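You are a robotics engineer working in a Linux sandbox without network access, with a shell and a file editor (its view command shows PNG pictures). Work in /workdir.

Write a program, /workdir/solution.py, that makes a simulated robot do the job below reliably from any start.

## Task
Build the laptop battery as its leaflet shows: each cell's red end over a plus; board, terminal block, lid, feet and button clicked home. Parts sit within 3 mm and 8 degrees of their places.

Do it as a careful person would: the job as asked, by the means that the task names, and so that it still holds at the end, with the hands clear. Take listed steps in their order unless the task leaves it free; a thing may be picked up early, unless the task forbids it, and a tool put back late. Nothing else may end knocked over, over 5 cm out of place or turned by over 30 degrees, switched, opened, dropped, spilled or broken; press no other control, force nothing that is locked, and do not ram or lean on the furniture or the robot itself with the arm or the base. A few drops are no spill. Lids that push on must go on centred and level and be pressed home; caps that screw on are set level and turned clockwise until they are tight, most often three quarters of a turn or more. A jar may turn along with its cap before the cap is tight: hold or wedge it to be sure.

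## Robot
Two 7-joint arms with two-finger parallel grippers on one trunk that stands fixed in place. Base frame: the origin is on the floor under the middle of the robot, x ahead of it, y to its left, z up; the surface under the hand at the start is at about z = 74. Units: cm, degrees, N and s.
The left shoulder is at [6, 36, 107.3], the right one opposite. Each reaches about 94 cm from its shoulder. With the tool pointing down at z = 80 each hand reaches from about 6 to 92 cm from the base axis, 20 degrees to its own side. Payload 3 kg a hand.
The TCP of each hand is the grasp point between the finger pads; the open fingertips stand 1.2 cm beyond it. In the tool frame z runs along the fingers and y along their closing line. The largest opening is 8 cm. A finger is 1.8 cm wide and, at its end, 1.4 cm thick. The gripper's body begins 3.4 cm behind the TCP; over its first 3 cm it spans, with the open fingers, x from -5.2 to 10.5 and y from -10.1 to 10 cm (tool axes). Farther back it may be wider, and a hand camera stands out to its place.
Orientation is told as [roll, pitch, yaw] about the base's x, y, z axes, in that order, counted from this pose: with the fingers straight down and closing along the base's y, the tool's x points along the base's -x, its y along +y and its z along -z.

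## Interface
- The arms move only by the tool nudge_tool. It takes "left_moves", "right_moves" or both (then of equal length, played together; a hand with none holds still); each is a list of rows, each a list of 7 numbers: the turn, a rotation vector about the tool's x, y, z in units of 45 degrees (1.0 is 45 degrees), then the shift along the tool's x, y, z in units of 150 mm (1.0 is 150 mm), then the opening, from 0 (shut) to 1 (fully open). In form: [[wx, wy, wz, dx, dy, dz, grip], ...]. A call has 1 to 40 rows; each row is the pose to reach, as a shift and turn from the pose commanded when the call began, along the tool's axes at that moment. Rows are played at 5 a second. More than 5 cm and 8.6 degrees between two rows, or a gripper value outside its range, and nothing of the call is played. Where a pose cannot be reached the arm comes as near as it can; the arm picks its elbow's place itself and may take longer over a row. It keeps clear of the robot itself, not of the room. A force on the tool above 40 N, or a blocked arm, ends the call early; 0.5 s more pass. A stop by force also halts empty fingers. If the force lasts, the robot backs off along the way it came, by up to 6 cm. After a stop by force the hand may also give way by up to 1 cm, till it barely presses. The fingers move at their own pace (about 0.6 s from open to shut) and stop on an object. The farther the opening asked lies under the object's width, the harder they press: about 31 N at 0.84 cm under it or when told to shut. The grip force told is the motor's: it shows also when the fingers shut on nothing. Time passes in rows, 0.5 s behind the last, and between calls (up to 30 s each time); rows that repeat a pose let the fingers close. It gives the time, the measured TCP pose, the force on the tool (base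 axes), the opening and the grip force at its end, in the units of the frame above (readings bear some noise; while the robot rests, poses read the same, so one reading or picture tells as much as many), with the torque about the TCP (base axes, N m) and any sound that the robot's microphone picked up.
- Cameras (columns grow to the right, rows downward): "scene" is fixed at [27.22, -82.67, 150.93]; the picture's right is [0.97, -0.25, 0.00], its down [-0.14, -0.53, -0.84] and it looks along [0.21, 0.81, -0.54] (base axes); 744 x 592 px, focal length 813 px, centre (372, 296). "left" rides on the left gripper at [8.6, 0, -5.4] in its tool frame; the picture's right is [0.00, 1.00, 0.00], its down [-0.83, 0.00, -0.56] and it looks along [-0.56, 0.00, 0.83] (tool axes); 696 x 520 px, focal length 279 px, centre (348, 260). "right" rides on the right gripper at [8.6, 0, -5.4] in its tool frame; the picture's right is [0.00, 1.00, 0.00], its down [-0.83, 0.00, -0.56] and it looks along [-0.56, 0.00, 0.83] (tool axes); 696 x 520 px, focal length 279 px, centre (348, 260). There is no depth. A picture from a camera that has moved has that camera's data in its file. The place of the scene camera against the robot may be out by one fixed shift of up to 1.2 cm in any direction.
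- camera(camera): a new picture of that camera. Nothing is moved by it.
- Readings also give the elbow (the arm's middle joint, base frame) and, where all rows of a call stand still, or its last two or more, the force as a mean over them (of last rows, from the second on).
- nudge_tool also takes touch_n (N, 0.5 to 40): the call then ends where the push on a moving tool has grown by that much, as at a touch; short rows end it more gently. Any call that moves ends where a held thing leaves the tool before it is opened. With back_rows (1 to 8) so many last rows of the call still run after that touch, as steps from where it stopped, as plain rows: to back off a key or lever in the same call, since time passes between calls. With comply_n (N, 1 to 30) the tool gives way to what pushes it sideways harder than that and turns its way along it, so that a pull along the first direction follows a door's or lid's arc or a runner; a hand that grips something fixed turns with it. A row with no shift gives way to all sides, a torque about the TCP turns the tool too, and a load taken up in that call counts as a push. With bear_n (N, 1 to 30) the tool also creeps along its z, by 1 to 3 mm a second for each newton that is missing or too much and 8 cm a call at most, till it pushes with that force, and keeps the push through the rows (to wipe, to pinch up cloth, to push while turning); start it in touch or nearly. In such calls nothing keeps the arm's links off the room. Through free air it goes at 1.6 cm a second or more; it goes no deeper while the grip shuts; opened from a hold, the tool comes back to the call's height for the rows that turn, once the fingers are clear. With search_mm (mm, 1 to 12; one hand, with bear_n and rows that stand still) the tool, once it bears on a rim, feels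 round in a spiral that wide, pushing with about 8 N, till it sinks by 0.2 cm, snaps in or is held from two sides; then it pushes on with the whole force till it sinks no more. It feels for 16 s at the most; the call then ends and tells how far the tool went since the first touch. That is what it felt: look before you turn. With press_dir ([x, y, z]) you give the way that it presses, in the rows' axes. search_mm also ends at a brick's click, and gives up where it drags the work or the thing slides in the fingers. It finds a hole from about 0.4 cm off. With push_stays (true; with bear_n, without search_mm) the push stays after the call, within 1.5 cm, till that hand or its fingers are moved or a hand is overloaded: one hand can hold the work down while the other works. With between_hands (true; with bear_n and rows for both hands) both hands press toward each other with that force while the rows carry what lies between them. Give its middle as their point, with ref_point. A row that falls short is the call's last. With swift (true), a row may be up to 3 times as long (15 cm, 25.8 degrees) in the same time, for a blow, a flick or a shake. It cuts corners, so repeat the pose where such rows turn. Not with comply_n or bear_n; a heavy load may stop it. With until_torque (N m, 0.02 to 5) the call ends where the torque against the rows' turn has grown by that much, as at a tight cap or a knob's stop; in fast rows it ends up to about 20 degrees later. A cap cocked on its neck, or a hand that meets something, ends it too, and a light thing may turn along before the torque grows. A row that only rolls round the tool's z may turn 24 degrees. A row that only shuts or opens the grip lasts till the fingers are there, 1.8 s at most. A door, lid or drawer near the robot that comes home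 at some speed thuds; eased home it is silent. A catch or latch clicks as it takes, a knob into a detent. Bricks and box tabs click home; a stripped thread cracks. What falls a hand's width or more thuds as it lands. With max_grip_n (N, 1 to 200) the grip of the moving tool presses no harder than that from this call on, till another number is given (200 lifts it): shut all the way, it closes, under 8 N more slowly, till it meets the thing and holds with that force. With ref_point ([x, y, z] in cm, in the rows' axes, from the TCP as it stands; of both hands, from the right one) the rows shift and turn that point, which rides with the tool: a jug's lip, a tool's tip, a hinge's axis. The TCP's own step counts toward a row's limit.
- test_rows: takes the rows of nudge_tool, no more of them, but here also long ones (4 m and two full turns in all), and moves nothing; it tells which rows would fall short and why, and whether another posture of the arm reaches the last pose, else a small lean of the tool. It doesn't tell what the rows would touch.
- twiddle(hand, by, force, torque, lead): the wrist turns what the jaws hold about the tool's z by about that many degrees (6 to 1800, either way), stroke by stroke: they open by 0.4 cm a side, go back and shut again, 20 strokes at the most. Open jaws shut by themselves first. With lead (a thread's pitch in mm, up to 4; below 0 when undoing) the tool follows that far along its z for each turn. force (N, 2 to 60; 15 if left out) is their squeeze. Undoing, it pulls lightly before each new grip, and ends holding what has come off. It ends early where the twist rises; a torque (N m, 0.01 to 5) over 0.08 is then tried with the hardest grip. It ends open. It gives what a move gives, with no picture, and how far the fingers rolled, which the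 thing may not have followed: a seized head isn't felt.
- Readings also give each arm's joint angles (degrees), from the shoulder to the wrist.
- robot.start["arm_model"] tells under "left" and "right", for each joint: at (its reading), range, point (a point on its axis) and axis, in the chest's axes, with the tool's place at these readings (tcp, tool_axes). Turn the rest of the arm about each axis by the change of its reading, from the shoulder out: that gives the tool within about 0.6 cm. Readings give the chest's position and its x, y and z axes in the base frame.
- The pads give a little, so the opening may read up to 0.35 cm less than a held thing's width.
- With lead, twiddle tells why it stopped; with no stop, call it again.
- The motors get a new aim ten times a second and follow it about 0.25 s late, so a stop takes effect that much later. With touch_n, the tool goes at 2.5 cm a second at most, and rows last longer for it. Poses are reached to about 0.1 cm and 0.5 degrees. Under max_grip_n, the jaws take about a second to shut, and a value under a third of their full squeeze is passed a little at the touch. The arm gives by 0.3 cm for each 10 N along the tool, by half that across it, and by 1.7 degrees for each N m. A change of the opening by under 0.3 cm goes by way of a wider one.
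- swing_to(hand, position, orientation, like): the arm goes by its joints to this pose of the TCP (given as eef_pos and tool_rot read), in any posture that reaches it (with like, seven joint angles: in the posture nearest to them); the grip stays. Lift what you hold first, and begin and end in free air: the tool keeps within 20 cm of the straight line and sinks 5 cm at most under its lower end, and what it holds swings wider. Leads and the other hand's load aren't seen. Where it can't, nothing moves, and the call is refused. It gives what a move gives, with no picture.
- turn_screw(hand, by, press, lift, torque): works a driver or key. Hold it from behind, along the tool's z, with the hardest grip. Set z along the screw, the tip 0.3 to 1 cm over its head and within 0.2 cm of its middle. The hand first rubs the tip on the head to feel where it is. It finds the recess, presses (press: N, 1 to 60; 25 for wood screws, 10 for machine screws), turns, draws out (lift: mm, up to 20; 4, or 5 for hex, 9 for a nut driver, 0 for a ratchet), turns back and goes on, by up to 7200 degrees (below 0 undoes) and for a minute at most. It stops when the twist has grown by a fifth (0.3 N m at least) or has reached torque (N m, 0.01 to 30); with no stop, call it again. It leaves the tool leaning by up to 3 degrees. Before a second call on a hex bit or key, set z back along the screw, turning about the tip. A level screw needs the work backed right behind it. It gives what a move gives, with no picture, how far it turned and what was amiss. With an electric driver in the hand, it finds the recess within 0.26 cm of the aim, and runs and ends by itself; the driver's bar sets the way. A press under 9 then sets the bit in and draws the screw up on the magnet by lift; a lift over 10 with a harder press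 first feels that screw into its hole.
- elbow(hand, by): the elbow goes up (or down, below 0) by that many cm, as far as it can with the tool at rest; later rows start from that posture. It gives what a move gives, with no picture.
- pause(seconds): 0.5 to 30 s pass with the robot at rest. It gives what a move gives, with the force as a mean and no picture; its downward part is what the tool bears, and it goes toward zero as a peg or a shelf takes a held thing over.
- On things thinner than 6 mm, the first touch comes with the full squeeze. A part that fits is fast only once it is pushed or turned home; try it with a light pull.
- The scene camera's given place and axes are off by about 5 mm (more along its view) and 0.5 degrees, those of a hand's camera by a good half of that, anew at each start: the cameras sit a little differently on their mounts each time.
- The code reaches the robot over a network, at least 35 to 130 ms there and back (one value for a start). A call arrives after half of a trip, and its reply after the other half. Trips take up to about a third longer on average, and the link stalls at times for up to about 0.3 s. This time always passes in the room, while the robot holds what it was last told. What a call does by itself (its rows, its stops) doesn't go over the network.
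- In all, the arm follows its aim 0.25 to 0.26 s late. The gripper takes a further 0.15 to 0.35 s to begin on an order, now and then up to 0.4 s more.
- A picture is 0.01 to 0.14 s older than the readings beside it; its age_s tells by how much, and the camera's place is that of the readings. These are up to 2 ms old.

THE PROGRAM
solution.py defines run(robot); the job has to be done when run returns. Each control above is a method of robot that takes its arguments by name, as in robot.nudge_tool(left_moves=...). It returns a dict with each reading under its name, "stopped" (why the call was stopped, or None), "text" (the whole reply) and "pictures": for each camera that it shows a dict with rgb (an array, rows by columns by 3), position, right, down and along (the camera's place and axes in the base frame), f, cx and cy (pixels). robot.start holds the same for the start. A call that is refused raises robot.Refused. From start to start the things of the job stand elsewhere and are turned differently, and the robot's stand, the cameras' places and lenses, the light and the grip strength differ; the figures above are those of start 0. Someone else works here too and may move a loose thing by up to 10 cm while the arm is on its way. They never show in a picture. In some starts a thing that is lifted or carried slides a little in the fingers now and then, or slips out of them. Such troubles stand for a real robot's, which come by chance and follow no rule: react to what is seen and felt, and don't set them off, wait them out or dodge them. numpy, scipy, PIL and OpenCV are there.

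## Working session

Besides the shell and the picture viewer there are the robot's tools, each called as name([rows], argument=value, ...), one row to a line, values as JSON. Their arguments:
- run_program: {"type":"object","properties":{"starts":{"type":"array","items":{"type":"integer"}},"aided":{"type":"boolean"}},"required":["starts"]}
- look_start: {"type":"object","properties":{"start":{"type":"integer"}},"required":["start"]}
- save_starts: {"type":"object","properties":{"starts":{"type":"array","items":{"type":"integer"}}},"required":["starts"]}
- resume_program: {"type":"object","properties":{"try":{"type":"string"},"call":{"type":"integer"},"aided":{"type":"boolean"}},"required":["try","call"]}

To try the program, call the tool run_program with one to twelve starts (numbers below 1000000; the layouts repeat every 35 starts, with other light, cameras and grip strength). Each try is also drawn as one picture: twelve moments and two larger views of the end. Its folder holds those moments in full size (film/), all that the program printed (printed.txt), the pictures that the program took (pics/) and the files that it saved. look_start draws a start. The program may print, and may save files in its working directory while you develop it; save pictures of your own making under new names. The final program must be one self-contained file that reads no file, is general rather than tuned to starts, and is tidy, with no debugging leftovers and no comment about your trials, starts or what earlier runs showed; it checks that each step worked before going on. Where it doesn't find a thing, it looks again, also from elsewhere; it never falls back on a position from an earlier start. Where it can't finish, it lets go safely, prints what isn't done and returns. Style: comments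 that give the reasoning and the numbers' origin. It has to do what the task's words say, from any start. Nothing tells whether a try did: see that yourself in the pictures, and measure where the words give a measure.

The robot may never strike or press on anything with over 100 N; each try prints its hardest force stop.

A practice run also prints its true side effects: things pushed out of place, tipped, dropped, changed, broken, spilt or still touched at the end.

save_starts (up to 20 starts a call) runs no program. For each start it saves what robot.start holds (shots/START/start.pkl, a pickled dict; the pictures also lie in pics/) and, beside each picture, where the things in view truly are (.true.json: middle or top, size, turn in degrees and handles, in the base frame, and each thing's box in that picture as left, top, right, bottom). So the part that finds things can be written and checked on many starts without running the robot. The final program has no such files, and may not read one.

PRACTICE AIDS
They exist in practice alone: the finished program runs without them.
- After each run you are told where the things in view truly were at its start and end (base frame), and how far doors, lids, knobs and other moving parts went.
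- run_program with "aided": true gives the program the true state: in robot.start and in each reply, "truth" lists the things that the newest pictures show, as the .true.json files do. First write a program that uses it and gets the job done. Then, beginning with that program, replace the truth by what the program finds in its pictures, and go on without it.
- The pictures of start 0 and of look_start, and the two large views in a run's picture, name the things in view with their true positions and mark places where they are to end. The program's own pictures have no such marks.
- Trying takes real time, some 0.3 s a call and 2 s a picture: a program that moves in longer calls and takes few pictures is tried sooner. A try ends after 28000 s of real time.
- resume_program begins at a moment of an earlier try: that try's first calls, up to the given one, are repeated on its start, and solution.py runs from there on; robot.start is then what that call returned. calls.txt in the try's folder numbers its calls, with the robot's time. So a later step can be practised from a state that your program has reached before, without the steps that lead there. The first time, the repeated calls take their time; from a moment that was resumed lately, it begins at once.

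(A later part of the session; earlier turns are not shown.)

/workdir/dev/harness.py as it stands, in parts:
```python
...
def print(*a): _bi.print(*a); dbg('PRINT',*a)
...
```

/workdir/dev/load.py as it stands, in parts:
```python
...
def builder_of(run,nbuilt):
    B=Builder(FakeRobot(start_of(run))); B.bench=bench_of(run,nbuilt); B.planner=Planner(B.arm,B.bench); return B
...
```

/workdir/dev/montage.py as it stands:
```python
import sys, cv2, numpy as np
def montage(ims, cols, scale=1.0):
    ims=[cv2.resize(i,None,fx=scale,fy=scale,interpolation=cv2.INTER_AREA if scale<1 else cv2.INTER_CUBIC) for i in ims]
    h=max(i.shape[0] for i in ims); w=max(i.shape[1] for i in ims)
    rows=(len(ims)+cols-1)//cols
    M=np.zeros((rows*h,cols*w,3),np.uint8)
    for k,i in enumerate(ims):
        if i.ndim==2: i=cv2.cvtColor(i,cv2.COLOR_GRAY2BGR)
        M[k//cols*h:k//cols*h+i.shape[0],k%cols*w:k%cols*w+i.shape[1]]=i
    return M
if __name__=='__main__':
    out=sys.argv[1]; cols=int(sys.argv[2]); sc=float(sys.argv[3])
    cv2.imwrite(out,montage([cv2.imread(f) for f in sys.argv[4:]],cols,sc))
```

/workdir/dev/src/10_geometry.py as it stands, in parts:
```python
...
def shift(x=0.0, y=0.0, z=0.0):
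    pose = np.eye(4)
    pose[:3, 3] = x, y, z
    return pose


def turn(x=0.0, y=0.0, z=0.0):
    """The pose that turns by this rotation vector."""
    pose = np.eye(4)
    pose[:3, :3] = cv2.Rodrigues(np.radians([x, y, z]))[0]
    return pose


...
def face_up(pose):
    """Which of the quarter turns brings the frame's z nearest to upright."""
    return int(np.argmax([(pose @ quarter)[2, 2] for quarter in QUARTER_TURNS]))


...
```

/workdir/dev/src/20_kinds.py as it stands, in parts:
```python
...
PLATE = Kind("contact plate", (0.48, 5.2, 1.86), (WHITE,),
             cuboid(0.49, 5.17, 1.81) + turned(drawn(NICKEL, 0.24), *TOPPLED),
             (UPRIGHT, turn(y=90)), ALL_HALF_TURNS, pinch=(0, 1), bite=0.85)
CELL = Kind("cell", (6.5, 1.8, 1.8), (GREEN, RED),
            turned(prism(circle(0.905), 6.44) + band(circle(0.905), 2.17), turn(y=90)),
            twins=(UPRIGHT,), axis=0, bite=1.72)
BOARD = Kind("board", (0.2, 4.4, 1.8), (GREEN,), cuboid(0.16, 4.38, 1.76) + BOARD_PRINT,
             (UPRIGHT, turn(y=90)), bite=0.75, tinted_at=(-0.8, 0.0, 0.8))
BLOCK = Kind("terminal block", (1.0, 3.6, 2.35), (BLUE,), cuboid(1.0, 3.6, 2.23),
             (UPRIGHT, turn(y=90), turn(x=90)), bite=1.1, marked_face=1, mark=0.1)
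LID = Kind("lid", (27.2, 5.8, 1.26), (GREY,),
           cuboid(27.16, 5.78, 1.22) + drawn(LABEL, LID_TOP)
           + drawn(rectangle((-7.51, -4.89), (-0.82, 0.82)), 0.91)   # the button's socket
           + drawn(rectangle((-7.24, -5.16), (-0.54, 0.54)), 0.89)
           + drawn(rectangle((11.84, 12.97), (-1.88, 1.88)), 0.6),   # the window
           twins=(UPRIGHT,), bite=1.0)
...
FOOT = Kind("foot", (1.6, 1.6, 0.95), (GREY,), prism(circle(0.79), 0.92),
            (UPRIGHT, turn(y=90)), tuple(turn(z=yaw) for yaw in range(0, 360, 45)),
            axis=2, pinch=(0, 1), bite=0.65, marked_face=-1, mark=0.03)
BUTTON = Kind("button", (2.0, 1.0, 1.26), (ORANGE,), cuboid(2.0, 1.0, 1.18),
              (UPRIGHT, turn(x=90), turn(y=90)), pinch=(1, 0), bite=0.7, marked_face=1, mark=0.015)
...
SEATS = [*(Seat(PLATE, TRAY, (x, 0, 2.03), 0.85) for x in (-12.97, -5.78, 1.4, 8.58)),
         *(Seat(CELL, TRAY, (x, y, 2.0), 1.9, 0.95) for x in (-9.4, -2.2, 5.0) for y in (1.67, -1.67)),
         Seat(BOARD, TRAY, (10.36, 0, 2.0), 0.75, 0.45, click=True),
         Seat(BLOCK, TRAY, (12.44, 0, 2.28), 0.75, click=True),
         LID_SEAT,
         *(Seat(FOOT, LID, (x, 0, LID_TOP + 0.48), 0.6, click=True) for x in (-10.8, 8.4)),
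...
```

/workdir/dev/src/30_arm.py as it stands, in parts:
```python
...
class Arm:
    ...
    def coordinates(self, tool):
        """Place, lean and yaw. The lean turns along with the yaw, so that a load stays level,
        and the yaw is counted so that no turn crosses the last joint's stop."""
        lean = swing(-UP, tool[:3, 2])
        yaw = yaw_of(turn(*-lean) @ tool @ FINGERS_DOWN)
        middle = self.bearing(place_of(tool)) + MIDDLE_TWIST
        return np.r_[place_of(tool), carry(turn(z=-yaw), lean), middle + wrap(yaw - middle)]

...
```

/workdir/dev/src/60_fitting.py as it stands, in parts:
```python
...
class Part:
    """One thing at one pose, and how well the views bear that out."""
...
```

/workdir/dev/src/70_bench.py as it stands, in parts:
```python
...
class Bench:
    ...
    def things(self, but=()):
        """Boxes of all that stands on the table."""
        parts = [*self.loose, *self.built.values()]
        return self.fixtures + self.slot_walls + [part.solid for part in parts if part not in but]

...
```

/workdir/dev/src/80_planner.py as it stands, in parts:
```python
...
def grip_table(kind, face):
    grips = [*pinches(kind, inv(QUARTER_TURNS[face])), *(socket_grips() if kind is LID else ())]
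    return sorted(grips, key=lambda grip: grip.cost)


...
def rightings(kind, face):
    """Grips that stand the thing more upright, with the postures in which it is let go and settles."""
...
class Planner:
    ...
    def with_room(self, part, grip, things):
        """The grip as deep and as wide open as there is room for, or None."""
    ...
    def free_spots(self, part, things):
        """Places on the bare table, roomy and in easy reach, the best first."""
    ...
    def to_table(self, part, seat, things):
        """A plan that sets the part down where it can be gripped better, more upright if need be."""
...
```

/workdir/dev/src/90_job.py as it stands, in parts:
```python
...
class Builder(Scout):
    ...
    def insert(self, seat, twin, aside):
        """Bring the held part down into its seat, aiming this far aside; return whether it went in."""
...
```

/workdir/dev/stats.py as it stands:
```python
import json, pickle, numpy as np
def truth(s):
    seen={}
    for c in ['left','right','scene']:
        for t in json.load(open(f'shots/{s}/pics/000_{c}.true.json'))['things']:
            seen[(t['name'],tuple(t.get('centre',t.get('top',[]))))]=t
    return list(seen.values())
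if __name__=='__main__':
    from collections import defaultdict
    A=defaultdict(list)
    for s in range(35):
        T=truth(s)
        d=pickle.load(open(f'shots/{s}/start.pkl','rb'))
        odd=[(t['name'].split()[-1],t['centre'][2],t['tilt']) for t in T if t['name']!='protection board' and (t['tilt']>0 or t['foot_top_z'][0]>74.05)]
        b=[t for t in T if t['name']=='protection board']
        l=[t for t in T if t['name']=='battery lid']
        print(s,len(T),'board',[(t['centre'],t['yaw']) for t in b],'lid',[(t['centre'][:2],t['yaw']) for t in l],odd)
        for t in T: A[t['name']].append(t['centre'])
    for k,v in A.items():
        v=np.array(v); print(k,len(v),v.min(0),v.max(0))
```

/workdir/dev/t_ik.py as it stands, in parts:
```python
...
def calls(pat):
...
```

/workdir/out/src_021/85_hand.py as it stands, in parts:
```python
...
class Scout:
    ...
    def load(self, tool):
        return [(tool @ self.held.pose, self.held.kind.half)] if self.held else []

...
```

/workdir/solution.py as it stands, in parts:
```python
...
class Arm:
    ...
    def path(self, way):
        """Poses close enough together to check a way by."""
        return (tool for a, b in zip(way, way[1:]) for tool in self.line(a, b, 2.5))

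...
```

run_program(starts=[200,201,202,203,204,205,206,207,208,209,210,211])

```text
start 200: the program ran to its end; ended at 979 s after 577 calls; force stops 0; side effects: none; picture: runs/031_start200/film.png
truly, at the start (base frame, cm): battery cell middle [71.4, 50.6, 74.9], turned -180.0 degrees; battery cell middle [59.0, 32.0, 74.9], turned 178.0 degrees; battery cell middle [80.0, 46.9, 74.9], turned -109.0 degrees; battery cell middle [46.1, 33.3, 74.9], turned -3.0 degrees; battery cell middle [44.7, 47.6, 74.9], turned -66.0 degrees; battery cell middle [70.3, 31.5, 74.9], turned 170.0 degrees; contact plate middle [43.5, 19.4, 74.9], turned 56.0 degrees; contact plate middle [58.4, 52.6, 74.9], turned -82.0 degrees; contact plate middle [53.9, 44.8, 74.6], turned 90.0 degrees; contact plate middle [69.3, -8.8, 74.9], turned 58.0 degrees; protection board middle [51.2, 9.2, 75.4], turned -95.0 degrees; terminal block middle [55.7, 1.3, 75.2], turned 70.0 degrees; battery lid middle [76.8, 14.8, 74.9], turned -84.0 degrees; battery foot middle [50.2, 2.3, 74.5], turned -156.0 degrees; battery foot middle [55.4, -10.0, 74.5], turned -132.0 degrees; release button middle [51.3, -10.3, 74.6], turned 42.0 degrees
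truly, at the end (base frame, cm): terminal block middle [63.7, 3.1, 76.3], turned 90.0 degrees; battery lid middle [63.7, 15.5, 76.9], turned -90.0 degrees; battery foot middle [63.7, 26.3, 77.8], turned -156.0 degrees; battery foot middle [63.7, 7.1, 77.8], turned -117.0 degrees; release button middle [63.7, 21.7, 77.9], turned 90.0 degrees; cell rest middle [63.2, 40.0, 74.3], turned -90.0 degrees; slotted stand middle [51.9, 17.2, 74.6], turned -95.0 degrees; battery shell middle [63.7, 15.5, 75.4], turned -90.0 degrees
Looking again, as the hand did not rise (stopped in row 3 (left hand): the held thing left the tool; the commanded pose is now the measured one).
Looking again, as the contact plate is not home.
Looking again, as the contact plate is not in the fingers.
The battery is built.

start 201: the program ran to its end; ended at 851 s after 504 calls; force stops 0; side effects: none; picture: runs/031_start201/film.png
truly, at the start (base frame, cm): battery cell middle [43.3, 38.8, 75.2], turned 26.0 degrees; battery cell middle [50.6, 50.0, 74.9], turned 145.0 degrees; battery cell middle [56.7, 43.6, 75.2], turned -88.0 degrees; battery cell middle [38.1, 19.9, 74.9], turned 108.0 degrees; battery cell middle [74.1, 36.5, 74.9], turned 64.0 degrees; battery cell middle [66.8, 42.9, 75.3], turned 82.0 degrees; contact plate middle [40.3, 29.9, 74.9], turned -86.0 degrees; contact plate middle [45.4, 2.8, 74.9], turned -62.0 degrees; contact plate middle [47.6, 32.0, 74.9], turned -86.0 degrees; contact plate middle [56.9, -4.6, 74.9], turned -16.0 degrees; protection board middle [46.2, 10.5, 75.4], turned -90.0 degrees; terminal block middle [64.3, -7.9, 75.2], turned 63.0 degrees; battery lid middle [73.2, 14.1, 74.9], turned -92.0 degrees; battery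 foot middle [52.1, 25.5, 74.5], turned 30.0 degrees; battery foot middle [73.1, -8.8, 74.5], turned 19.0 degrees; release button middle [51.3, -2.2, 74.6], turned -3.0 degrees
truly, at the end (base frame, cm): terminal block middle [58.7, 3.1, 76.3], turned 90.0 degrees; battery lid middle [58.8, 15.5, 76.9], turned -90.0 degrees; battery foot middle [58.8, 26.3, 77.8], turned 30.0 degrees; battery foot middle [58.7, 7.1, 77.8], turned 22.0 degrees; release button middle [58.8, 21.7, 77.9], turned -90.0 degrees; cell rest middle [56.9, 38.8, 74.3], turned -92.0 degrees; slotted stand middle [46.2, 18.5, 74.6], turned -90.0 degrees; battery shell middle [58.8, 15.5, 75.4], turned -90.0 degrees
Looking again, as the hand did not rise (stopped in row 5 (left hand): the held thing left the tool; the commanded pose is now the measured one).
Looking again, as the hand did not arrive (stopped in row 12 (left hand): the held thing left the tool; the commanded pose is now the measured one).
The battery is built.

start 202: the program ran to its end; ended at 762 s after 448 calls; force stops 0; side effects: none; picture: runs/031_start202/film.png
truly, at the start (base frame, cm): battery cell middle [84.6, 35.8, 74.9], turned 88.0 degrees; battery cell middle [65.3, 34.1, 74.9], turned 161.0 degrees; battery cell middle [58.9, 49.8, 74.9], turned 117.0 degrees; battery cell middle [72.3, 48.6, 74.9], turned -95.0 degrees; battery cell middle [60.3, 40.5, 75.4], turned 40.0 degrees; battery cell middle [51.9, 32.6, 74.9], turned -26.0 degrees; contact plate middle [48.7, 14.2, 74.9], turned -46.0 degrees; contact plate middle [79.1, 32.7, 74.9], turned 103.0 degrees; contact plate middle [54.8, -3.5, 74.9], turned 128.0 degrees; contact plate middle [48.7, 20.4, 74.9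], turned 179.0 degrees; protection board middle [58.1, 8.9, 75.4], turned -89.0 degrees; terminal block middle [57.5, -10.3, 75.2], turned 41.0 degrees; battery lid middle [80.4, 13.3, 74.9], turned -82.0 degrees; battery foot middle [69.6, -5.9, 74.5], turned 126.0 degrees; battery foot middle [76.0, -10.4, 74.5], turned 79.0 degrees; release button middle [51.0, 4.8, 74.6], turned 84.0 degrees
truly, at the end (base frame, cm): terminal block middle [68.7, 3.1, 76.3], turned 90.0 degrees; battery lid middle [68.7, 15.5, 76.9], turned -90.0 degrees; battery foot middle [68.8, 26.3, 77.8], turned 126.0 degrees; battery foot middle [68.7, 7.1, 77.8], turned 63.0 degrees; release button middle [68.8, 21.7, 77.9], turned 90.0 degrees; cell rest middle [68.2, 40.0, 74.3], turned -90.0 degrees; slotted stand middle [58.0, 17.0, 74.6], turned -89.0 degrees
The battery is built.

start 203: the program ran to its end; ended at 821 s after 487 calls; force stops 0; side effects: none; picture: runs/031_start203/film.png
truly, at the start (base frame, cm): battery cell middle [83.6, 46.2, 74.9], turned 71.0 degrees; battery cell middle [76.4, 39.5, 74.9], turned 74.0 degrees; battery cell middle [39.7, 33.2, 74.9], turned 143.0 degrees; battery cell middle [51.0, 49.8, 74.9], turned -118.0 degrees; battery cell middle [58.7, 44.4, 75.3], turned -119.0 degrees; battery cell middle [38.1, 27.3, 74.9], turned -176.0 degrees; contact plate middle [51.9, 19.1, 74.9], turned 46.0 degrees; contact plate middle [39.5, 42.4, 74.9], turned 95.0 degrees; contact plate middle [39.2, 8.0, 74.9], turned 163.0 degrees; contact plate middle [56.8, -5.0, 74.9], turned 91.0 degrees; protection board middle [46.2, 10.5, 75.4], turned -90.0 degrees; terminal block middle [46.8, -8.1, 75.2], turned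 121.0 degrees; battery lid middle [69.5, 8.6, 74.9], turned -83.0 degrees; battery foot middle [47.7, 0.3, 74.5], turned -111.0 degrees; battery foot middle [37.9, 1.8, 74.5], turned 50.0 degrees; release button middle [38.7, 23.3, 74.6], turned 105.0 degrees
truly, at the end (base frame, cm): terminal block middle [58.8, 3.1, 76.3], turned 90.0 degrees; battery lid middle [58.8, 15.5, 76.9], turned -90.0 degrees; battery foot middle [58.8, 26.3, 77.8], turned -111.0 degrees; battery foot middle [58.7, 7.1, 77.8], turned 50.0 degrees; release button middle [58.8, 21.7, 77.9], turned 89.0 degrees; cell rest middle [58.2, 40.0, 74.3], turned -90.0 degrees; slotted stand middle [46.2, 18.5, 74.6], turned -90.0 degrees; battery shell middle [58.8, 15.5, 75.4], turned -90.0 degrees
Looking again, as the cell is no longer where it was.
Looking again, as the hand did not arrive (stopped in row 12 (left hand): the held thing left the tool; the commanded pose is now the measured one).
Looking again, as the hand did not rise (stopped in row 5 (left hand): the held thing left the tool; the commanded pose is now the measured one).
The battery is built.

start 204: the program ran to its end; ended at 718 s after 455 calls; force stops 0; side effects: none; picture: runs/031_start204/film.png
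truly, at the start (base frame, cm): battery cell middle [44.9, 45.3, 74.9], turned 49.0 degrees; battery cell middle [44.5, 55.0, 74.9], turned -2.0 degrees; battery cell middle [71.5, 53.1, 75.4], turned 63.0 degrees; battery cell middle [61.4, 46.8, 75.3], turned -98.0 degrees; battery cell middle [49.6, 35.6, 74.9], turned -9.0 degrees; battery cell middle [82.8, 51.9, 74.9], turned -48.0 degrees; contact plate middle [51.5, 55.0, 75.2], turned -173.0 degrees; contact plate middle [74.6, 40.4, 74.9], turned 27.0 degrees; contact plate middle [46.3, 7.6, 74.9], turned 118.0 degrees; contact plate middle [44.0, 14.5, 74.9], turned -167.0 degrees; protection board middle [51.7, 13.7, 75.4], turned -93.0 degrees; terminal block middle [57.3, -0.2, 75.2], turned 107.0 degrees; battery lid middle [77.1, 21.3, 74.9], turned 85.0 degrees; battery foot middle [52.7, -0.2, 74.5], turned -140.0 degrees; battery foot middle [56.0, 6.1, 74.5], turned 26.0 degrees; release button middle [66.7, 7.4, 74.6], turned 64.0 degrees
truly, at the end (base frame, cm): terminal block middle [63.7, 13.1, 76.3], turned 90.0 degrees; battery lid middle [63.7, 25.5, 76.9], turned -90.0 degrees; battery foot middle [63.8, 17.1, 77.8], turned -139.0 degrees; battery foot middle [63.7, 36.3, 77.8], turned 21.0 degrees; release button middle [63.7, 31.7, 77.9], turned 90.0 degrees; cell rest middle [63.3, 49.6, 74.3], turned -87.0 degrees
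Looking again, as the hand did not arrive (stopped in row 8 (left hand): the held thing left the tool; the commanded pose is now the measured one).
Looking again, as the cell is no longer where it was.
The battery is built.

start 205: the program ran to its end; ended at 915 s after 517 calls; force stops 0; side effects: none; picture: runs/031_start205/film.png
truly, at the start (base frame, cm): battery cell middle [31.3, 34.5, 74.9], turned -1.0 degrees; battery cell middle [46.9, 46.2, 74.9], turned 0.0 degrees; battery cell middle [36.3, 41.7, 75.3], turned -93.0 degrees; battery cell middle [57.3, 44.4, 75.3], turned -52.0 degrees; battery cell middle [32.2, 44.1, 74.9], turned 90.0 degrees; battery cell middle [61.9, 33.0, 74.9], turned -166.0 degrees; contact plate middle [44.9, 32.6, 74.9], turned -111.0 degrees; contact plate middle [42.9, 13.2, 74.9], turned 17.0 degrees; contact plate middle [65.7, 6.4, 74.9], turned 4.0 degrees; contact plate middle [38.3, -2.0, 74.9], turned 45.0 degrees; protection board middle [36.2, 10.5, 75.4], turned -90.0 degrees; terminal block middle [30.4, 2.6, 75.2], turned 50.0 degrees; battery lid middle [60.3, 12.9, 74.9], turned -89.0 degrees; battery foot middle [32.9, -12.7, 74.5], turned 78.0 degrees; battery foot middle [43.5, -9.4, 74.5], turned -154.0 degrees; release button middle [63.1, -6.6, 74.6], turned 154.0 degrees
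truly, at the end (base frame, cm): terminal block middle [48.7, 3.1, 76.3], turned 90.0 degrees; battery lid middle [48.7, 15.5, 76.9], turned -90.0 degrees; battery foot middle [48.6, 7.1, 77.8], turned 78.0 degrees; battery foot middle [48.7, 26.3, 77.8], turned -154.0 degrees; release button middle [48.7, 21.7, 77.9], turned 90.0 degrees; cell rest middle [48.2, 40.0, 74.3], turned -90.0 degrees; battery shell middle [48.7, 15.5, 75.4], turned -90.0 degrees; slotted stand middle [36.2, 18.4, 74.6], turned -90.0 degrees; parts stand middle [46.2, -76.0, 74.7], turned -90.0 degrees; battery leaflet middle [77.7, 12.7, 87.3], turned -89.0 degrees
The battery is built.

start 206: the program ran to its end; ended at 908 s after 530 calls; force stops 0; side effects: none; picture: runs/031_start206/film.png
truly, at the start (base frame, cm): battery cell middle [58.2, 50.0, 75.3], turned -90.0 degrees; battery cell middle [84.6, 47.8, 74.9], turned 97.0 degrees; battery cell middle [76.6, 59.1, 74.9], turned 63.0 degrees; battery cell middle [50.6, 54.6, 74.9], turned 112.0 degrees; battery cell middle [60.1, 58.1, 74.9], turned 157.0 degrees; battery cell middle [69.3, 59.6, 74.9], turned -124.0 degrees; contact plate middle [50.0, 47.1, 74.9], turned 155.0 degrees; contact plate middle [87.0, 33.2, 74.9], turned 169.0 degrees; contact plate middle [63.3, 41.6, 74.9], turned -94.0 degrees; contact plate middle [54.8, 21.9, 74.7], turned -175.0 degrees; protection board middle [58.6, 20.0, 75.4], turned -85.0 degrees; terminal block middle [74.5, 32.3, 75.2], turned 170.0 degrees; battery lid middle [79.9, 24.5, 74.9], turned -90.0 degrees; battery foot middle [70.7, -1.0, 74.5], turned 130.0 degrees; battery foot middle [58.8, 1.2, 74.5], turned -139.0 degrees; release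 button middle [57.3, 8.3, 74.6], turned -88.0 degrees
truly, at the end (base frame, cm): terminal block middle [68.7, 13.1, 76.3], turned 90.0 degrees; battery lid middle [68.7, 25.5, 76.9], turned -90.0 degrees; battery foot middle [68.7, 36.3, 77.8], turned 115.0 degrees; battery foot middle [68.8, 17.1, 77.8], turned -154.0 degrees; release button middle [68.7, 31.7, 77.9], turned -91.0 degrees; slotted stand middle [57.8, 28.0, 74.6], turned -85.0 degrees
Looking again, as the contact plate is not in the fingers.
The battery is built.

start 207: the program ran to its end; ended at 780 s after 448 calls; force stops 0; side effects: none; picture: runs/031_start207/film.png
truly, at the start (base frame, cm): battery cell middle [62.1, 48.0, 74.9], turned 20.0 degrees; battery cell middle [70.5, 40.5, 75.4], turned 44.0 degrees; battery cell middle [78.6, 49.2, 74.9], turned -40.0 degrees; battery cell middle [51.5, 41.6, 74.9], turned 50.0 degrees; battery cell middle [58.3, 32.3, 74.9], turned 14.0 degrees; battery cell middle [89.0, 42.5, 74.9], turned 84.0 degrees; contact plate middle [49.2, 17.7, 74.9], turned 30.0 degrees; contact plate middle [58.1, 3.2, 74.9], turned -21.0 degrees; contact plate middle [55.4, -3.9, 74.9], turned -127.0 degrees; contact plate middle [60.9, -6.9, 74.9], turned 160.0 degrees; protection board middle [56.2, 10.5, 75.4], turned -90.0 degrees; terminal block middle [81.3, -2.0, 75.2], turned 146.0 degrees; battery lid middle [78.7, 18.3, 74.9], turned -86.0 degrees; battery foot middle [62.5, 5.8, 74.5], turned -34.0 degrees; battery foot middle [73.5, -14.1, 74.5], turned -161.0 degrees; release button middle [72.0, -5.3, 74.6], turned -141.0 degrees
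truly, at the end (base frame, cm): terminal block middle [68.7, 3.1, 76.3], turned 90.0 degrees; battery lid middle [68.7, 15.5, 76.9], turned -90.0 degrees; battery foot middle [68.7, 26.3, 77.8], turned -49.0 degrees; battery foot middle [68.8, 7.1, 77.8], turned -146.0 degrees; release button middle [68.7, 21.7, 77.9], turned -90.0 degrees; slotted stand middle [56.2, 18.5, 74.6], turned -90.0 degrees; cell rest middle [68.2, 40.0, 74.3], turned -90.0 degrees; battery shell middle [68.7, 15.5, 75.4], turned -90.0 degrees
The battery is built.

start 208: the program ran to its end; ended at 740 s after 446 calls; force stops 0; side effects: none; picture: runs/031_start208/film.png
truly, at the start (base frame, cm): battery cell middle [53.8, 38.0, 74.9], turned -6.0 degrees; battery cell middle [83.6, 48.1, 74.9], turned -176.0 degrees; battery cell middle [48.1, 55.1, 74.9], turned 52.0 degrees; battery cell middle [65.6, 54.4, 74.9], turned -137.0 degrees; battery cell middle [46.6, 46.1, 74.9], turned -126.0 degrees; battery cell middle [73.3, 37.5, 74.9], turned 12.0 degrees; contact plate middle [47.5, 7.5, 74.9], turned -74.0 degrees; contact plate middle [54.3, 6.5, 74.9], turned -170.0 degrees; contact plate middle [52.9, -2.0, 74.9], turned 94.0 degrees; contact plate middle [56.8, -8.9, 74.9], turned -160.0 degrees; protection board middle [49.5, 15.7, 75.4], turned -95.0 degrees; terminal block middle [64.9, 0.4, 75.2], turned -49.0 degrees; battery lid middle [75.6, 20.4, 74.9], turned -89.0 degrees; battery foot middle [76.6, 3.7, 74.5], turned 115.0 degrees; battery foot middle [57.9, 3.8, 74.5], turned 53.0 degrees; release button middle [57.2, 20.1, 74.6], turned -106.0 degrees
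truly, at the end (base frame, cm): terminal block middle [63.7, 8.1, 76.3], turned -90.0 degrees; battery lid middle [63.7, 20.5, 76.9], turned -90.0 degrees; battery foot middle [63.7, 12.1, 77.8], turned 100.0 degrees; battery foot middle [63.8, 31.3, 77.8], turned 52.0 degrees; release button middle [63.7, 26.7, 77.9], turned -91.0 degrees; cell rest middle [63.2, 45.0, 74.3], turned -90.0 degrees; slotted stand middle [50.2, 23.7, 74.6], turned -95.0 degrees; battery shell middle [63.7, 20.5, 75.4], turned -90.0 degrees
Looking again, as the hand did not arrive (stopped in row 15 (left hand): the held thing left the tool; the commanded pose is now the measured one).
The battery is built.

start 209: the program ran to its end; ended at 874 s after 516 calls; force stops 0; side effects: none; picture: runs/031_start209/film.png
truly, at the start (base frame, cm): battery cell middle [60.2, 40.3, 75.3], turned -55.0 degrees; battery cell middle [47.9, 37.2, 74.9], turned -142.0 degrees; battery cell middle [80.8, 42.0, 74.9], turned -86.0 degrees; battery cell middle [48.6, 54.2, 74.9], turned -85.0 degrees; battery cell middle [70.6, 31.5, 74.9], turned 114.0 degrees; battery cell middle [54.4, 55.0, 74.9], turned -84.0 degrees; contact plate middle [83.2, 42.6, 74.2], turned -174.0 degrees; contact plate middle [67.0, -3.7, 74.9], turned -136.0 degrees; contact plate middle [43.8, 26.2, 74.9], turned 155.0 degrees; contact plate middle [46.5, 44.3, 74.9], turned -104.0 degrees; protection board middle [50.9, 14.5, 75.4], turned -98.0 degrees; terminal block middle [46.3, 1.6, 75.2], turned -44.0 degrees; battery lid middle [77.7, 17.2, 74.9], turned -88.0 degrees; battery foot middle [49.9, 9.5, 74.5], turned 85.0 degrees; battery foot middle [63.8, 1.8, 74.5], turned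 -18.0 degrees; release button middle [67.4, 1.0, 74.6], turned -98.0 degrees
truly, at the end (base frame, cm): terminal block middle [63.7, 8.1, 76.3], turned -90.0 degrees; battery lid middle [63.7, 20.5, 76.9], turned -90.0 degrees; battery foot middle [63.7, 12.1, 77.8], turned 70.0 degrees; battery foot middle [63.8, 31.3, 77.8], turned -19.0 degrees; release button middle [63.8, 26.7, 77.9], turned -90.0 degrees; slotted stand middle [52.1, 22.4, 74.6], turned -98.0 degrees
Looking again, as the hand did not arrive (stopped in row 22 (left hand): the held thing left the tool; the commanded pose is now the measured one).
The battery is built.

start 210: the program ran to its end; ended at 721 s after 427 calls; force stops 0; side effects: none; picture: runs/031_start210/film.png
truly, at the start (base frame, cm): battery cell middle [47.8, 43.6, 74.9], turned 77.0 degrees; battery cell middle [79.1, 46.6, 74.9], turned -14.0 degrees; battery cell middle [67.1, 38.0, 74.9], turned -34.0 degrees; battery cell middle [43.3, 34.8, 74.9], turned 123.0 degrees; battery cell middle [84.0, 53.7, 74.9], turned -155.0 degrees; battery cell middle [69.2, 47.3, 75.3], turned -73.0 degrees; contact plate middle [55.9, 37.1, 74.9], turned -46.0 degrees; contact plate middle [75.4, 37.4, 74.9], turned -103.0 degrees; contact plate middle [43.4, 24.0, 74.9], turned 152.0 degrees; contact plate middle [54.3, 8.5, 74.9], turned -115.0 degrees; protection board middle [51.2, 15.5, 75.4], turned -90.0 degrees; terminal block middle [46.6, 5.0, 75.2], turned -151.0 degrees; battery lid middle [76.7, 17.4, 74.9], turned -89.0 degrees; battery foot middle [70.4, 21.7, 74.5], turned -115.0 degrees; battery foot middle [53.2, -5.2, 74.5], turned 62.0 degrees; release button middle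 [58.1, 1.8, 74.6], turned -174.0 degrees
truly, at the end (base frame, cm): terminal block middle [63.7, 8.1, 76.3], turned -90.0 degrees; battery lid middle [63.7, 20.5, 76.9], turned -90.0 degrees; battery foot middle [63.7, 12.1, 77.8], turned -100.0 degrees; battery foot middle [63.8, 31.3, 77.8], turned 49.0 degrees; release button middle [63.8, 26.7, 77.9], turned -90.0 degrees; cell rest middle [63.2, 45.0, 74.3], turned -90.0 degrees; slotted stand middle [51.2, 23.5, 74.6], turned -90.0 degrees; battery shell middle [63.7, 20.5, 75.4], turned -90.0 degrees
Looking again, as the hand did not arrive (stopped in row 12 (left hand): the held thing left the tool; the commanded pose is now the measured one).
The battery is built.

start 211: the program ran to its end; ended at 1586 s after 926 calls; force stops 14, the hardest at 40 N; side effects: none; picture: runs/031_start211/film.png
truly, at the start (base frame, cm): battery cell middle [84.0, 36.1, 74.9], turned 92.0 degrees; battery cell middle [42.7, 49.2, 74.9], turned -167.0 degrees; battery cell middle [65.1, 28.6, 74.9], turned 106.0 degrees; battery cell middle [72.1, 44.6, 74.9], turned -83.0 degrees; battery cell middle [62.3, 49.7, 74.9], turned 93.0 degrees; battery cell middle [55.3, 49.5, 74.9], turned -15.0 degrees; contact plate middle [54.0, -7.2, 74.9], turned -16.0 degrees; contact plate middle [41.4, 2.4, 74.9], turned -96.0 degrees; contact plate middle [42.4, 33.3, 74.9], turned -143.0 degrees; contact plate middle [61.6, 36.9, 75.5], turned 105.0 degrees; protection board middle [46.2, 10.5, 75.4], turned -90.0 degrees; terminal block middle [70.3, -4.7, 75.2], turned 93.0 degrees; battery lid middle [73.2, 20.5, 74.9], turned 96.0 degrees; battery foot middle [47.2, 32.3, 74.5],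 turned 133.0 degrees; battery foot middle [62.7, -10.5, 74.5], turned 139.0 degrees; release button middle [52.2, 21.2, 74.6], turned 43.0 degrees
truly, at the end (base frame, cm): terminal block middle [58.7, 3.1, 76.3], turned 90.0 degrees; battery lid middle [58.7, 15.5, 76.9], turned -90.0 degrees; battery foot middle [58.8, 26.3, 77.8], turned 118.0 degrees; battery foot middle [62.8, -1.5, 74.5], turned -134.0 degrees; release button middle [52.2, 21.2, 74.6], turned 43.0 degrees; slotted stand middle [46.2, 18.5, 74.6], turned -90.0 degrees; cell rest middle [58.2, 40.0, 74.3], turned -90.0 degrees; battery shell middle [58.7, 15.5, 75.4], turned -90.0 degrees
Looking again, as the hand did not rise (stopped in row 5 (left hand): the held thing left the tool; the commanded pose is now the measured one).
Looking again, as the hand did not arrive (stopped in row 12 (left hand): the held thing left the tool; the commanded pose is now the measured one).
Not built in: foot, button.
```

View /workdir/runs/031_start211/film.png

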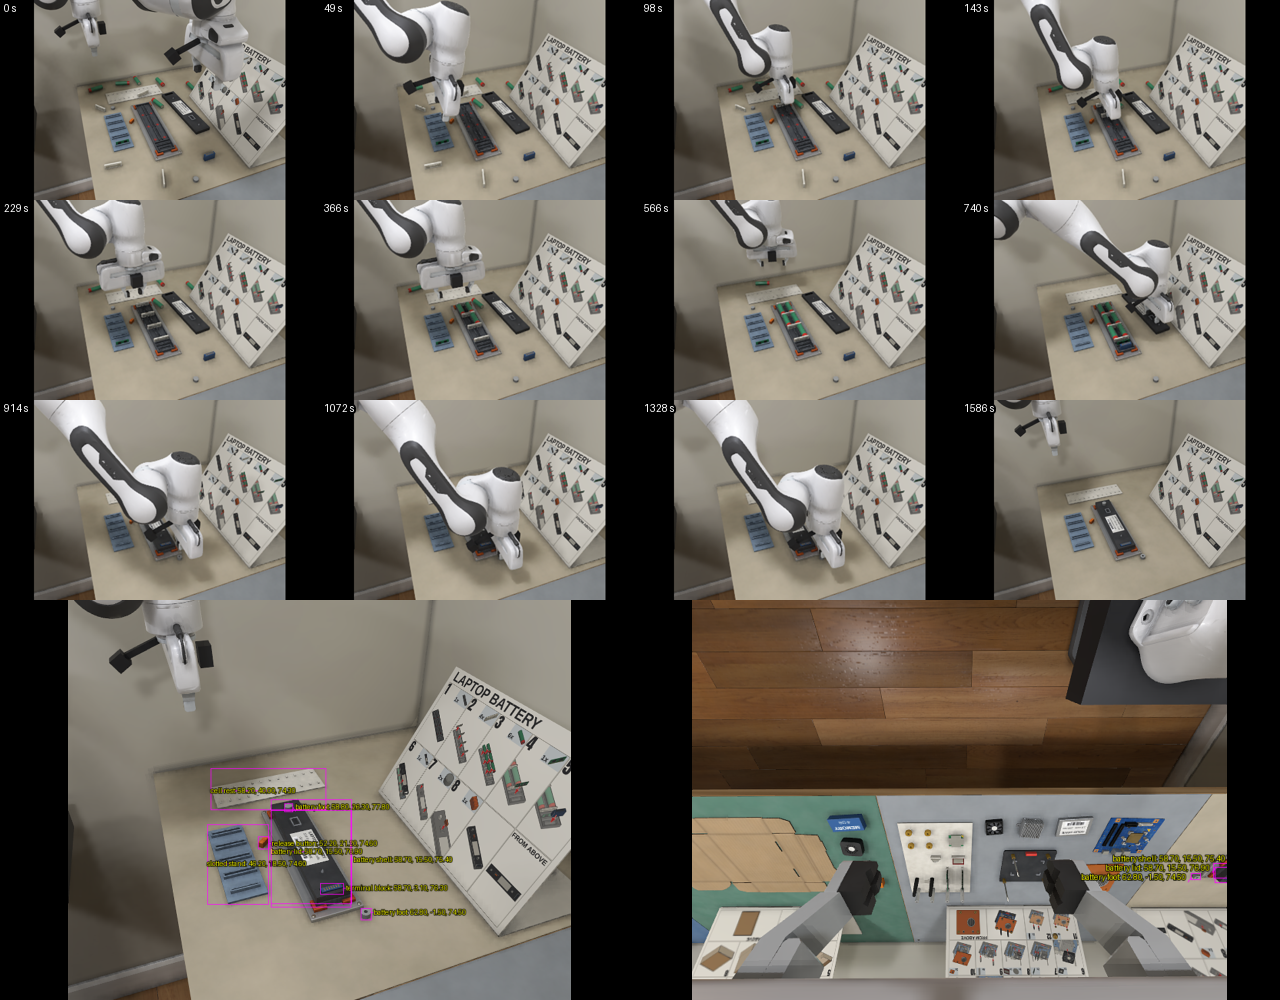

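```bash
cd /workdir; cp solution.py dev/final_031.py; grep -v -E "^[0-9]+ [0-9.]+ s (nudge_tool|camera)$" runs/031_start211/calls.txt | tail -30 | cut -c1-200; python - <<'EOF'
import glob,json,os
fs=sorted(glob.glob('runs/031_start211/pics/*_left.json'),key=lambda f:int(os.path.basename(f).split('_')[0]))
cams=[l.split()[0] for l in open('runs/031_start211/calls.txt') if 'camera' in l]
for f,c in list(zip(fs[1:],cams))[85:135]: print(c,os.path.basename(f)[:4],json.load(open(f))['position'],end=' | ')
EOF
```

```text
211 368.5 s swing_to
456 507_ [62.9, -2.16, 85.27] | 465 517_ [67.09, 3.04, 94.96] | 467 519_ [58.32, 8.46, 95.17] | 469 521_ [58.31, -2.43, 95.01] | 471 523_ [67.33, -7.16, 90.92] | 473 525_ [67.3, 4.19, 90.8] | 475 527_ [56.18, 4.22, 90.76] | 477 529_ [55.99, -6.95, 90.93] | 479 531_ [51.94, 39.4, 85.68] | 490 543_ [64.89, 32.22, 85.63] | 495 548_ [64.84, 32.21, 85.29] | 501 554_ [53.15, -1.63, 86.05] | 508 561_ [73.72, -1.51, 95.03] | 510 564_ [64.58, 3.48, 94.71] | 512 566_ [64.74, -6.5, 95.25] | 514 568_ [61.79, -9.51, 90.79] | 516 570_ [69.52, -1.66, 91.28] | 518 572_ [61.84, 6.31, 91.07] | 520 574_ [53.97, -1.49, 91.08] | 522 576_ [53.0, -1.38, 86.11] | 529 583_ [68.27, -1.51, 95.3] | 531 585_ [58.99, 3.53, 94.89] | 533 587_ [59.2, -6.36, 95.08] | 535 589_ [65.84, -8.72, 90.84] | 537 591_ [68.67, 2.68, 91.09] | 539 593_ [57.79, 5.41, 90.8] | 541 595_ [54.87, -5.48, 91.01] | 543 598_ [53.06, -1.44, 85.94] | 550 605_ [68.36, -1.59, 94.95] | 552 607_ [59.19, 3.39, 94.98] | 554 609_ [59.61, -6.86, 95.02] | 556 611_ [61.69, -9.24, 90.99] | 558 613_ [69.76, -1.43, 91.13] | 560 615_ [61.95, 6.36, 90.94] | 562 617_ [53.81, -1.71, 91.13] | 564 619_ [53.27, -1.37, 86.28] | 571 627_ [73.87, -1.46, 95.05] | 573 629_ [64.63, 3.63, 95.07] | 575 631_ [64.91, -6.8,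 94.94] | 577 633_ [65.87, -8.47, 90.83] | 579 635_ [69.07, 2.36, 90.88] | 581 637_ [57.77, 5.42, 90.77] | 583 639_ [54.87, -5.54, 91.1] | 585 641_ [53.42, -1.31, 86.2] | 592 648_ [74.08, -1.51, 94.87] | 594 650_ [64.79, 3.57, 95.13] | 596 652_ [64.8, -6.64, 95.06] | 598 654_ [66.11, -8.58, 90.76] | 600 657_ [69.21, 2.23, 90.93] | 602 659_ [57.95, 5.13, 90.98] | 
```

```bash
cd /workdir && sed -n '440,466p;499,530p' runs/031_start211/calls.txt | tr '\n' ';' | sed 's/nudge_tool/n/g'; python - <<'EOF'
import cv2,sys,numpy as np
sys.path.insert(0,'dev')
from montage import montage
ims=[(255*(cv2.imread(f'runs/031_start211/pics/{k}_left.png')/255.)**0.75).astype(np.uint8) for k in (507,523,554,576)]
cv2.imwrite('out/a.png',montage(ims,2))
EOF
```

```text
440 745.4 s n;441 749.7 s n;442 751.7 s n;443 752.8 s n;444 752.9 s camera;445 754.1 s n;446 755.0 s n;447 759.4 s n;448 761.9 s n;449 763.4 s n;450 764.5 s n;451 764.8 s camera;452 768.4 s n;453 772.2 s n;454 773.3 s n;455 775.9 s n;456 776.0 s camera;457 778.1 s n;458 779.1 s n;459 782.2 s n;460 783.7 s n;461 785.3 s n;462 788.1 s n;463 789.5 s n;464 791.0 s n;465 791.1 s camera;466 792.6 s n;499 837.8 s n;500 841.4 s n;501 841.4 s camera;502 845.6 s n;503 849.7 s n;504 852.5 s n;505 855.4 s n;506 857.4 s n;507 862.1 s n;508 862.2 s camera;509 863.7 s n;510 863.8 s camera;511 865.3 s n;512 865.4 s camera;513 867.6 s n;514 867.7 s camera;515 869.2 s n;516 869.3 s camera;517 870.8 s n;518 870.9 s camera;519 872.5 s n;520 872.5 s camera;521 881.1 s n;522 881.1 s camera;523 885.3 s n;524 889.5 s n;525 892.0 s n;526 893.0 s n;527 894.8 s n;528 896.7 s n;529 896.8 s camera;530 898.4 s n;
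```

View /workdir/out/a.png

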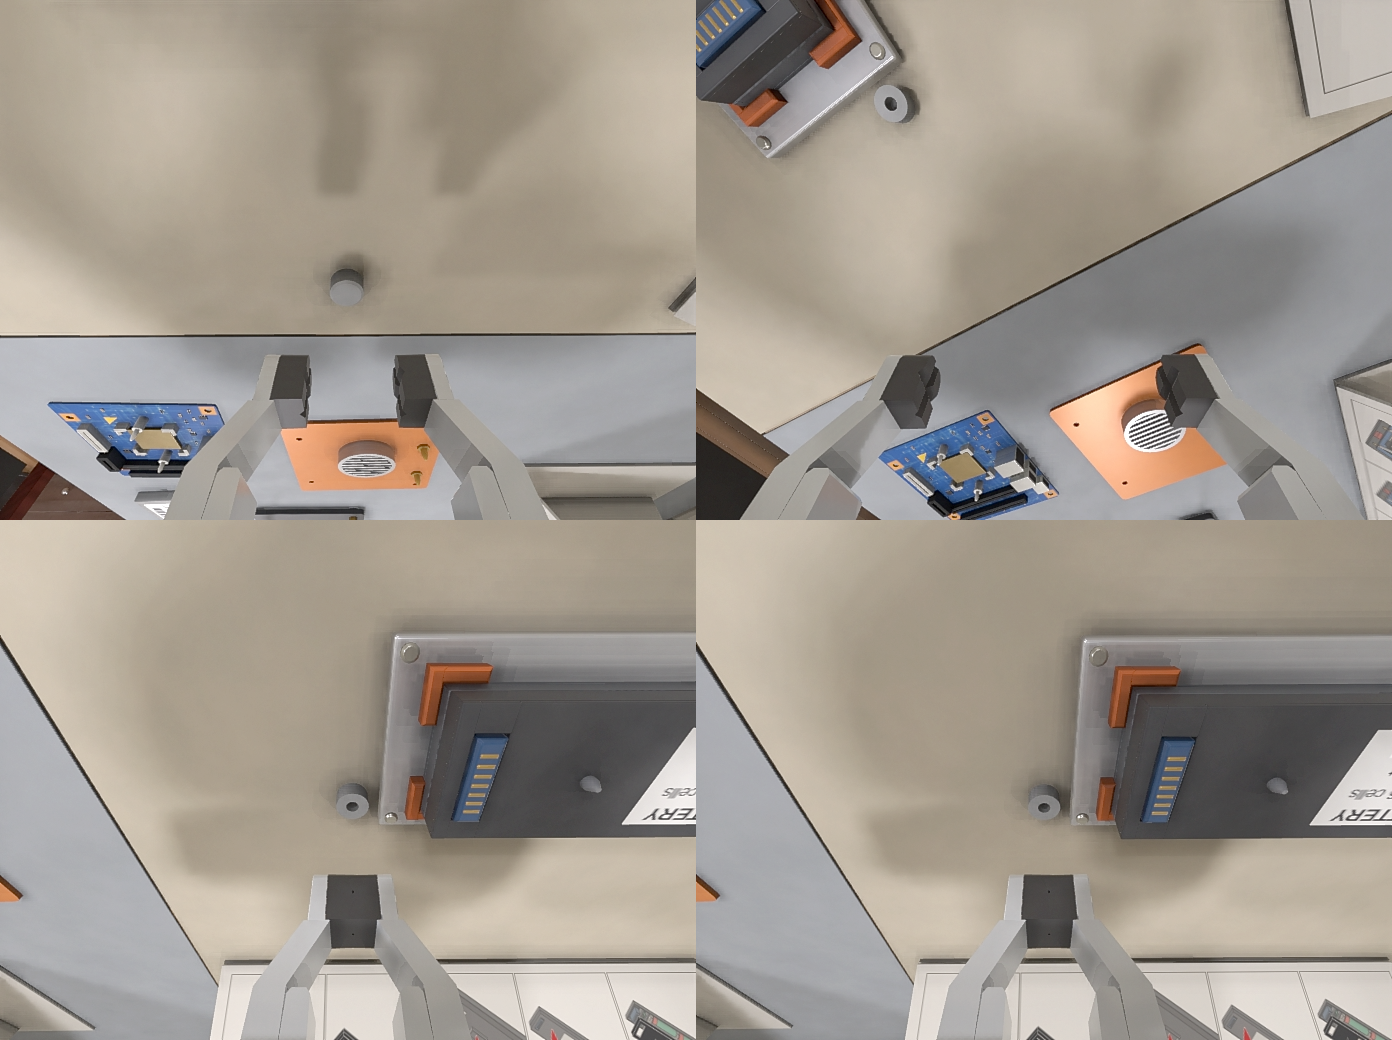

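```bash
cd /workdir && sed -n '40,80p' dev/load.py; cat dev/t_why2.py; ls dev; cat dev/inject.py
```

```text
    return tray,out
def dbg(*a): pass

np.set_printoptions(precision=2,suppress=True,linewidth=170)
def bench_of(run,nbuilt=0):
    tray,V=load(run,range(20)); b=Bench(V[:8],tray); b.find_fixtures(b.sweep(V))
    for s in SEATS[:nbuilt]:
        b.built[s]=Part(s.kind,b.seat_pose(s))
        if s.kind is LID: b.hosts[LID]=b.seat_pose(s)
    b.covered=nbuilt>=12
    return b
def pics_before(run,word):
    out=[];k=None
    for l in open(run+'/log.txt'):
        if ' pic ' in l: k=int(l.split()[-1])
        if l.startswith(word): out.append((k,l.strip()))
    return out
class FakeRobot:
    def __init__(s,n): s.start=pickle.load(open(f'/workdir/shots/{n%35}/start.pkl','rb'))
def builder_of(run,nbuilt):
    B=Builder(FakeRobot(start_of(run))); B.bench=bench_of(run,nbuilt); B.planner=Planner(B.arm,B.bench); return B
def cached_builder(s,nbuilt):
    d,T=pickle.load(open('/workdir/out/benches.pkl','rb'))[s]
    b=Bench.__new__(Bench); b.__dict__=d; b.hosts={TRAY:b.frame}
    for seat in SEATS[:nbuilt]:
        b.built[seat]=Part(seat.kind,b.seat_pose(seat))
        if seat.kind is LID: b.hosts[LID]=b.seat_pose(seat)
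    b.loose=[Part(*true_pose(t)) for t in T if t['name'].split()[-1] in KINDS and true_pose(t)[0] in [x.kind for x in SEATS[nbuilt+1:]]]
    B=Builder(FakeRobot(s)); B.bench=b; B.planner=Planner(B.arm,b); return B
exec(open('dev/load.py').read())
def why(B,p):
    b,P,arm=B.bench,B.planner,B.arm
    th=b.things([p]); R=[]
    for g in grip_table(p.kind,face_up(p.pose)):
        t=p.pose@g.tool; w=arm.wrist(t); span=72-1.3-norm(arm.shoulder-place_of(w))
        tall=gaps(P.body(t)+finger_boxes(t,g.opening+.4),b.tall); low=gaps(P.body(t),[b.table,p.solid]+th).min()
        fin=max(gaps(finger_boxes(shift(z=l)@t,g.opening+.4)+finger_boxes(shift(z=l)@t,g.opening+.7),th).min() for l in (0,max(0,g.spare)))
        m=[span,arm.bend(w)/10 if span>0 else 9,(148-abs(arm.twist(t)))/10,tall[:,0].min()-.3,tall[:,1].min()-.3,(low-.1)*10,(fin-.02)*10]
        R.append((min(m),m,tall.argmin(0),arm.coordinates(t)[3:].round(),g))
    R.sort(key=lambda r:-r[0]); print(p.kind.name,carry(inv(b.frame),p.place),'feasible',sum(r[0]>0 for r in R),sum(P.with_room(p,r[4],th) is not None for r in R if r[0]>0),'span bend twist wall leaflet low fingers')
    for r in R[:5]: print('  ',np.round(r[1],1),r[2],r[3],round(r[4].width,1),round(r[4].cost,1))
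if len(sys.argv)>1:
  for s,(x,y,yaw) in ((151,(88.8,55.44,-42)),(142,(84.84,45.56,-18))):
    B=builder_of('runs/026_start%d'%s,9); b=B.bench
    print('shoulder',B.arm.shoulder,'wall',b.left,'leaflet',carry(inv(b.frame),corners(b.tall[1])).round(1).tolist())
    why(B,Part(CELL,shift(x,y,b.frame[2,3]+0.9)@turn(z=yaw)))
  print([ (n,np.round(Builder(FakeRobot(n)).arm.shoulder,1).tolist()) for n in (0,1,2,3,11)])
  for n in (35,36,70,1000): print(n,pickle.load(open(f'shots/{n}/start.pkl','rb'))['chest position'])
base.py
benches.py
cases.py
check.py
collect.py
ed.py
final_031.py
geo.py
harness.py
heights.py
inject.py
inside.py
load.py
montage.py
moved.py
moves.py
pics.py
rolls.py
short.py
show.py
slides.py
slips.py
src
src_013
src_025
src_028
src_029
stats.py
sum.py
t_alley.py
t_board.py
t_btn.py
t_cal.py
t_chart.py
t_col.py
t_cover.py
t_dim.py
t_edge.py
t_edges.py
t_elbow.py
t_elbow2.py
t_end.py
t_explore.py
t_face.py
t_false.py
t_fit0.py
t_flat.py
t_ghost.py
t_guess.py
t_held.py
t_ik.py
t_lid.py
t_map.py
t_mark.py
t_mem.py
t_one.py
t_plan.py
t_room.py
t_sec.py
t_size.py
t_slid.py
t_top.py
t_tray.py
t_why.py
t_why2.py
x_topple.py


# ---- practice only: lets parts fall on purpose to exercise the recovery ----
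_INJ = dict(rng=None, left=None, dropped={})
_P = {'contact plate': 0.25, 'cell': 0.2, 'board': 0.5, 'terminal block': 0.5, 'lid': 0.4, 'foot': 0.3, 'button': 0.5}
_pick, _play, _head = Builder.pick, Arm.play, Builder.head_for
def _ipick(self, part, grip):
    if _INJ['rng'] is None: _INJ['rng'] = np.random.default_rng(int(abs(self.camera.table_tone[0]) * 1e6) % 100000)
    r = _INJ['rng']; _INJ['left'] = None
    _pick(self, part, grip)
    if r.random() < _P[part.kind.name] * 0.3 ** _INJ['dropped'].get(part.kind.name, 0): _INJ['left'] = (part.kind.name, r.random())
def _iplay(self, poses, trust=0.4, **options):
    if _INJ['left'] is None or options or self.opening > 0: return _play(self, poses, trust, **options)
    name, share = _INJ['left']; _INJ['left'] = None
    _INJ['dropped'][name] = _INJ['dropped'].get(name, 0) + 1
    k = int(share * (len(poses) - 2)); rows = self.rows(poses[:k + 1])['left_moves']
    rows += [list(rows[-1])]
    for row in rows[-3:]: row[6] = min(1.0, (self.width + 0.6) / 8)
    dbg('INJECT', name, share)
    self.robot.nudge_tool(left_moves=rows)
    self.reply = self.robot.nudge_tool(left_moves=[[0.0] * 7] * 2)
    self.aim = self.pose
    return 'the held thing left the tool'
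Builder.pick, Arm.play = _ipick, _iplay
```

```bash
cd /workdir && cat > /tmp/t.py <<'EOF'
exec(open('dev/load.py').read())
B=builder_of('runs/029_start176',14); b,P=B.bench,B.planner
b.loose=[Part(BUTTON,shift(52.2,21.2,74.63)@turn(z=43))]
for name,pose in (('upside',turn(x=180)),('upside tilt',turn(x=174)),('upright',turn())):
  for yaw in (0,40,100):
    p=Part(FOOT,shift(62.8,-1.5,b.frame[2,3]+0.475)@turn(z=yaw)@pose); th=b.things()
    face=face_up(p.pose); t=time.time()
    R=rightings(FOOT,face)
    print(name,yaw,'face',face,'rightings',len(R),sum(P.with_room(p,g,th) is not None for g,*_ in R),'grips',len(grip_table(FOOT,face)),sum(P.with_room(p,g,th) is not None for g in grip_table(FOOT,face)),'spots',len(P.free_spots(p,th)))
    pl=P.to_table(p,SEATS[14],th); print('   to_table',pl and (B.arm.coordinates(p.pose@pl.grip.tool),B.arm.coordinates(pl.goal@pl.grip.holding)),time.time()-t)
for k in (PLATE,BLOCK,FOOT,BUTTON,CELL,BOARD,LID): print(k.name,[(len(grip_table(k,f)),len(rightings(k,f))) for f in range(6)])
EOF
OMP_NUM_THREADS=1 python /tmp/t.py
```

```text
upside 0 face 5 rightings 0 0 grips 312 60 spots 10
   to_table None 2.8828177452087402
upside 40 face 5 rightings 0 0 grips 312 60 spots 10
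   to_table None 2.553194999694824
upside 100 face 5 rightings 0 0 grips 312 60 spots 10
   to_table None 2.5289664268493652
upside tilt 0 face 5 rightings 0 0 grips 312 63 spots 10
   to_table None 3.6987030506134033
upside tilt 40 face 5 rightings 0 0 grips 312 66 spots 10
   to_table None 3.48201060295105
upside tilt 100 face 5 rightings 0 0 grips 312 68 spots 10
   to_table None 3.550832509994507
upright 0 face 0 rightings 0 0 grips 312 61 spots 10
   to_table (array([ 62.8 ,  -1.5 ,  75.54,   0.  ,   0.  ,   0.  , -90.  ]), array([ 56.61,  -5.99,  75.54,   0.  ,   0.  ,   0.  , -90.  ])) 1.4046521186828613
upright 40 face 0 rightings 0 0 grips 312 57 spots 10
   to_table (array([ 62.8 ,  -1.5 ,  75.54,   0.  ,   0.  ,   0.  , -95.  ]), array([ 56.61,  -5.99,  75.54,   0.  ,   0.  ,   0.  , -95.  ])) 1.3511605262756348
upright 100 face 0 rightings 0 0 grips 312 57 spots 10
   to_table (array([ 62.8 ,  -1.5 ,  75.54,   0.  ,   0.  ,   0.  , -95.  ]), array([ 56.61,  -5.99,  75.54,   0.  ,   0.  ,   0.  , -95.  ])) 1.3545970916748047
contact plate [(1872, 0), (1872, 784), (1872, 784), (1872, 2), (1872, 2), (1872, 0)]
terminal block [(1872, 0), (1872, 231), (1872, 231), (468, 9), (468, 9), (1872, 372)]
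foot [(312, 0), (1404, 6), (1404, 6), (1404, 6), (1404, 6), (312, 0)]
button [(1872, 0), (468, 4), (468, 4), (468, 12), (468, 12), (1872, 144)]
cell [(22464, 0), (22464, 32), (22464, 32), (312, 44), (312, 46), (22464, 5926)]
board [(1872, 0), (1872, 336), (1872, 336), (1872, 0), (1872, 0), (1872, 360)]
lid [(236, 0), (1640, 2), (1640, 2), (1874, 184), (1874, 184), (236, 278)]
```

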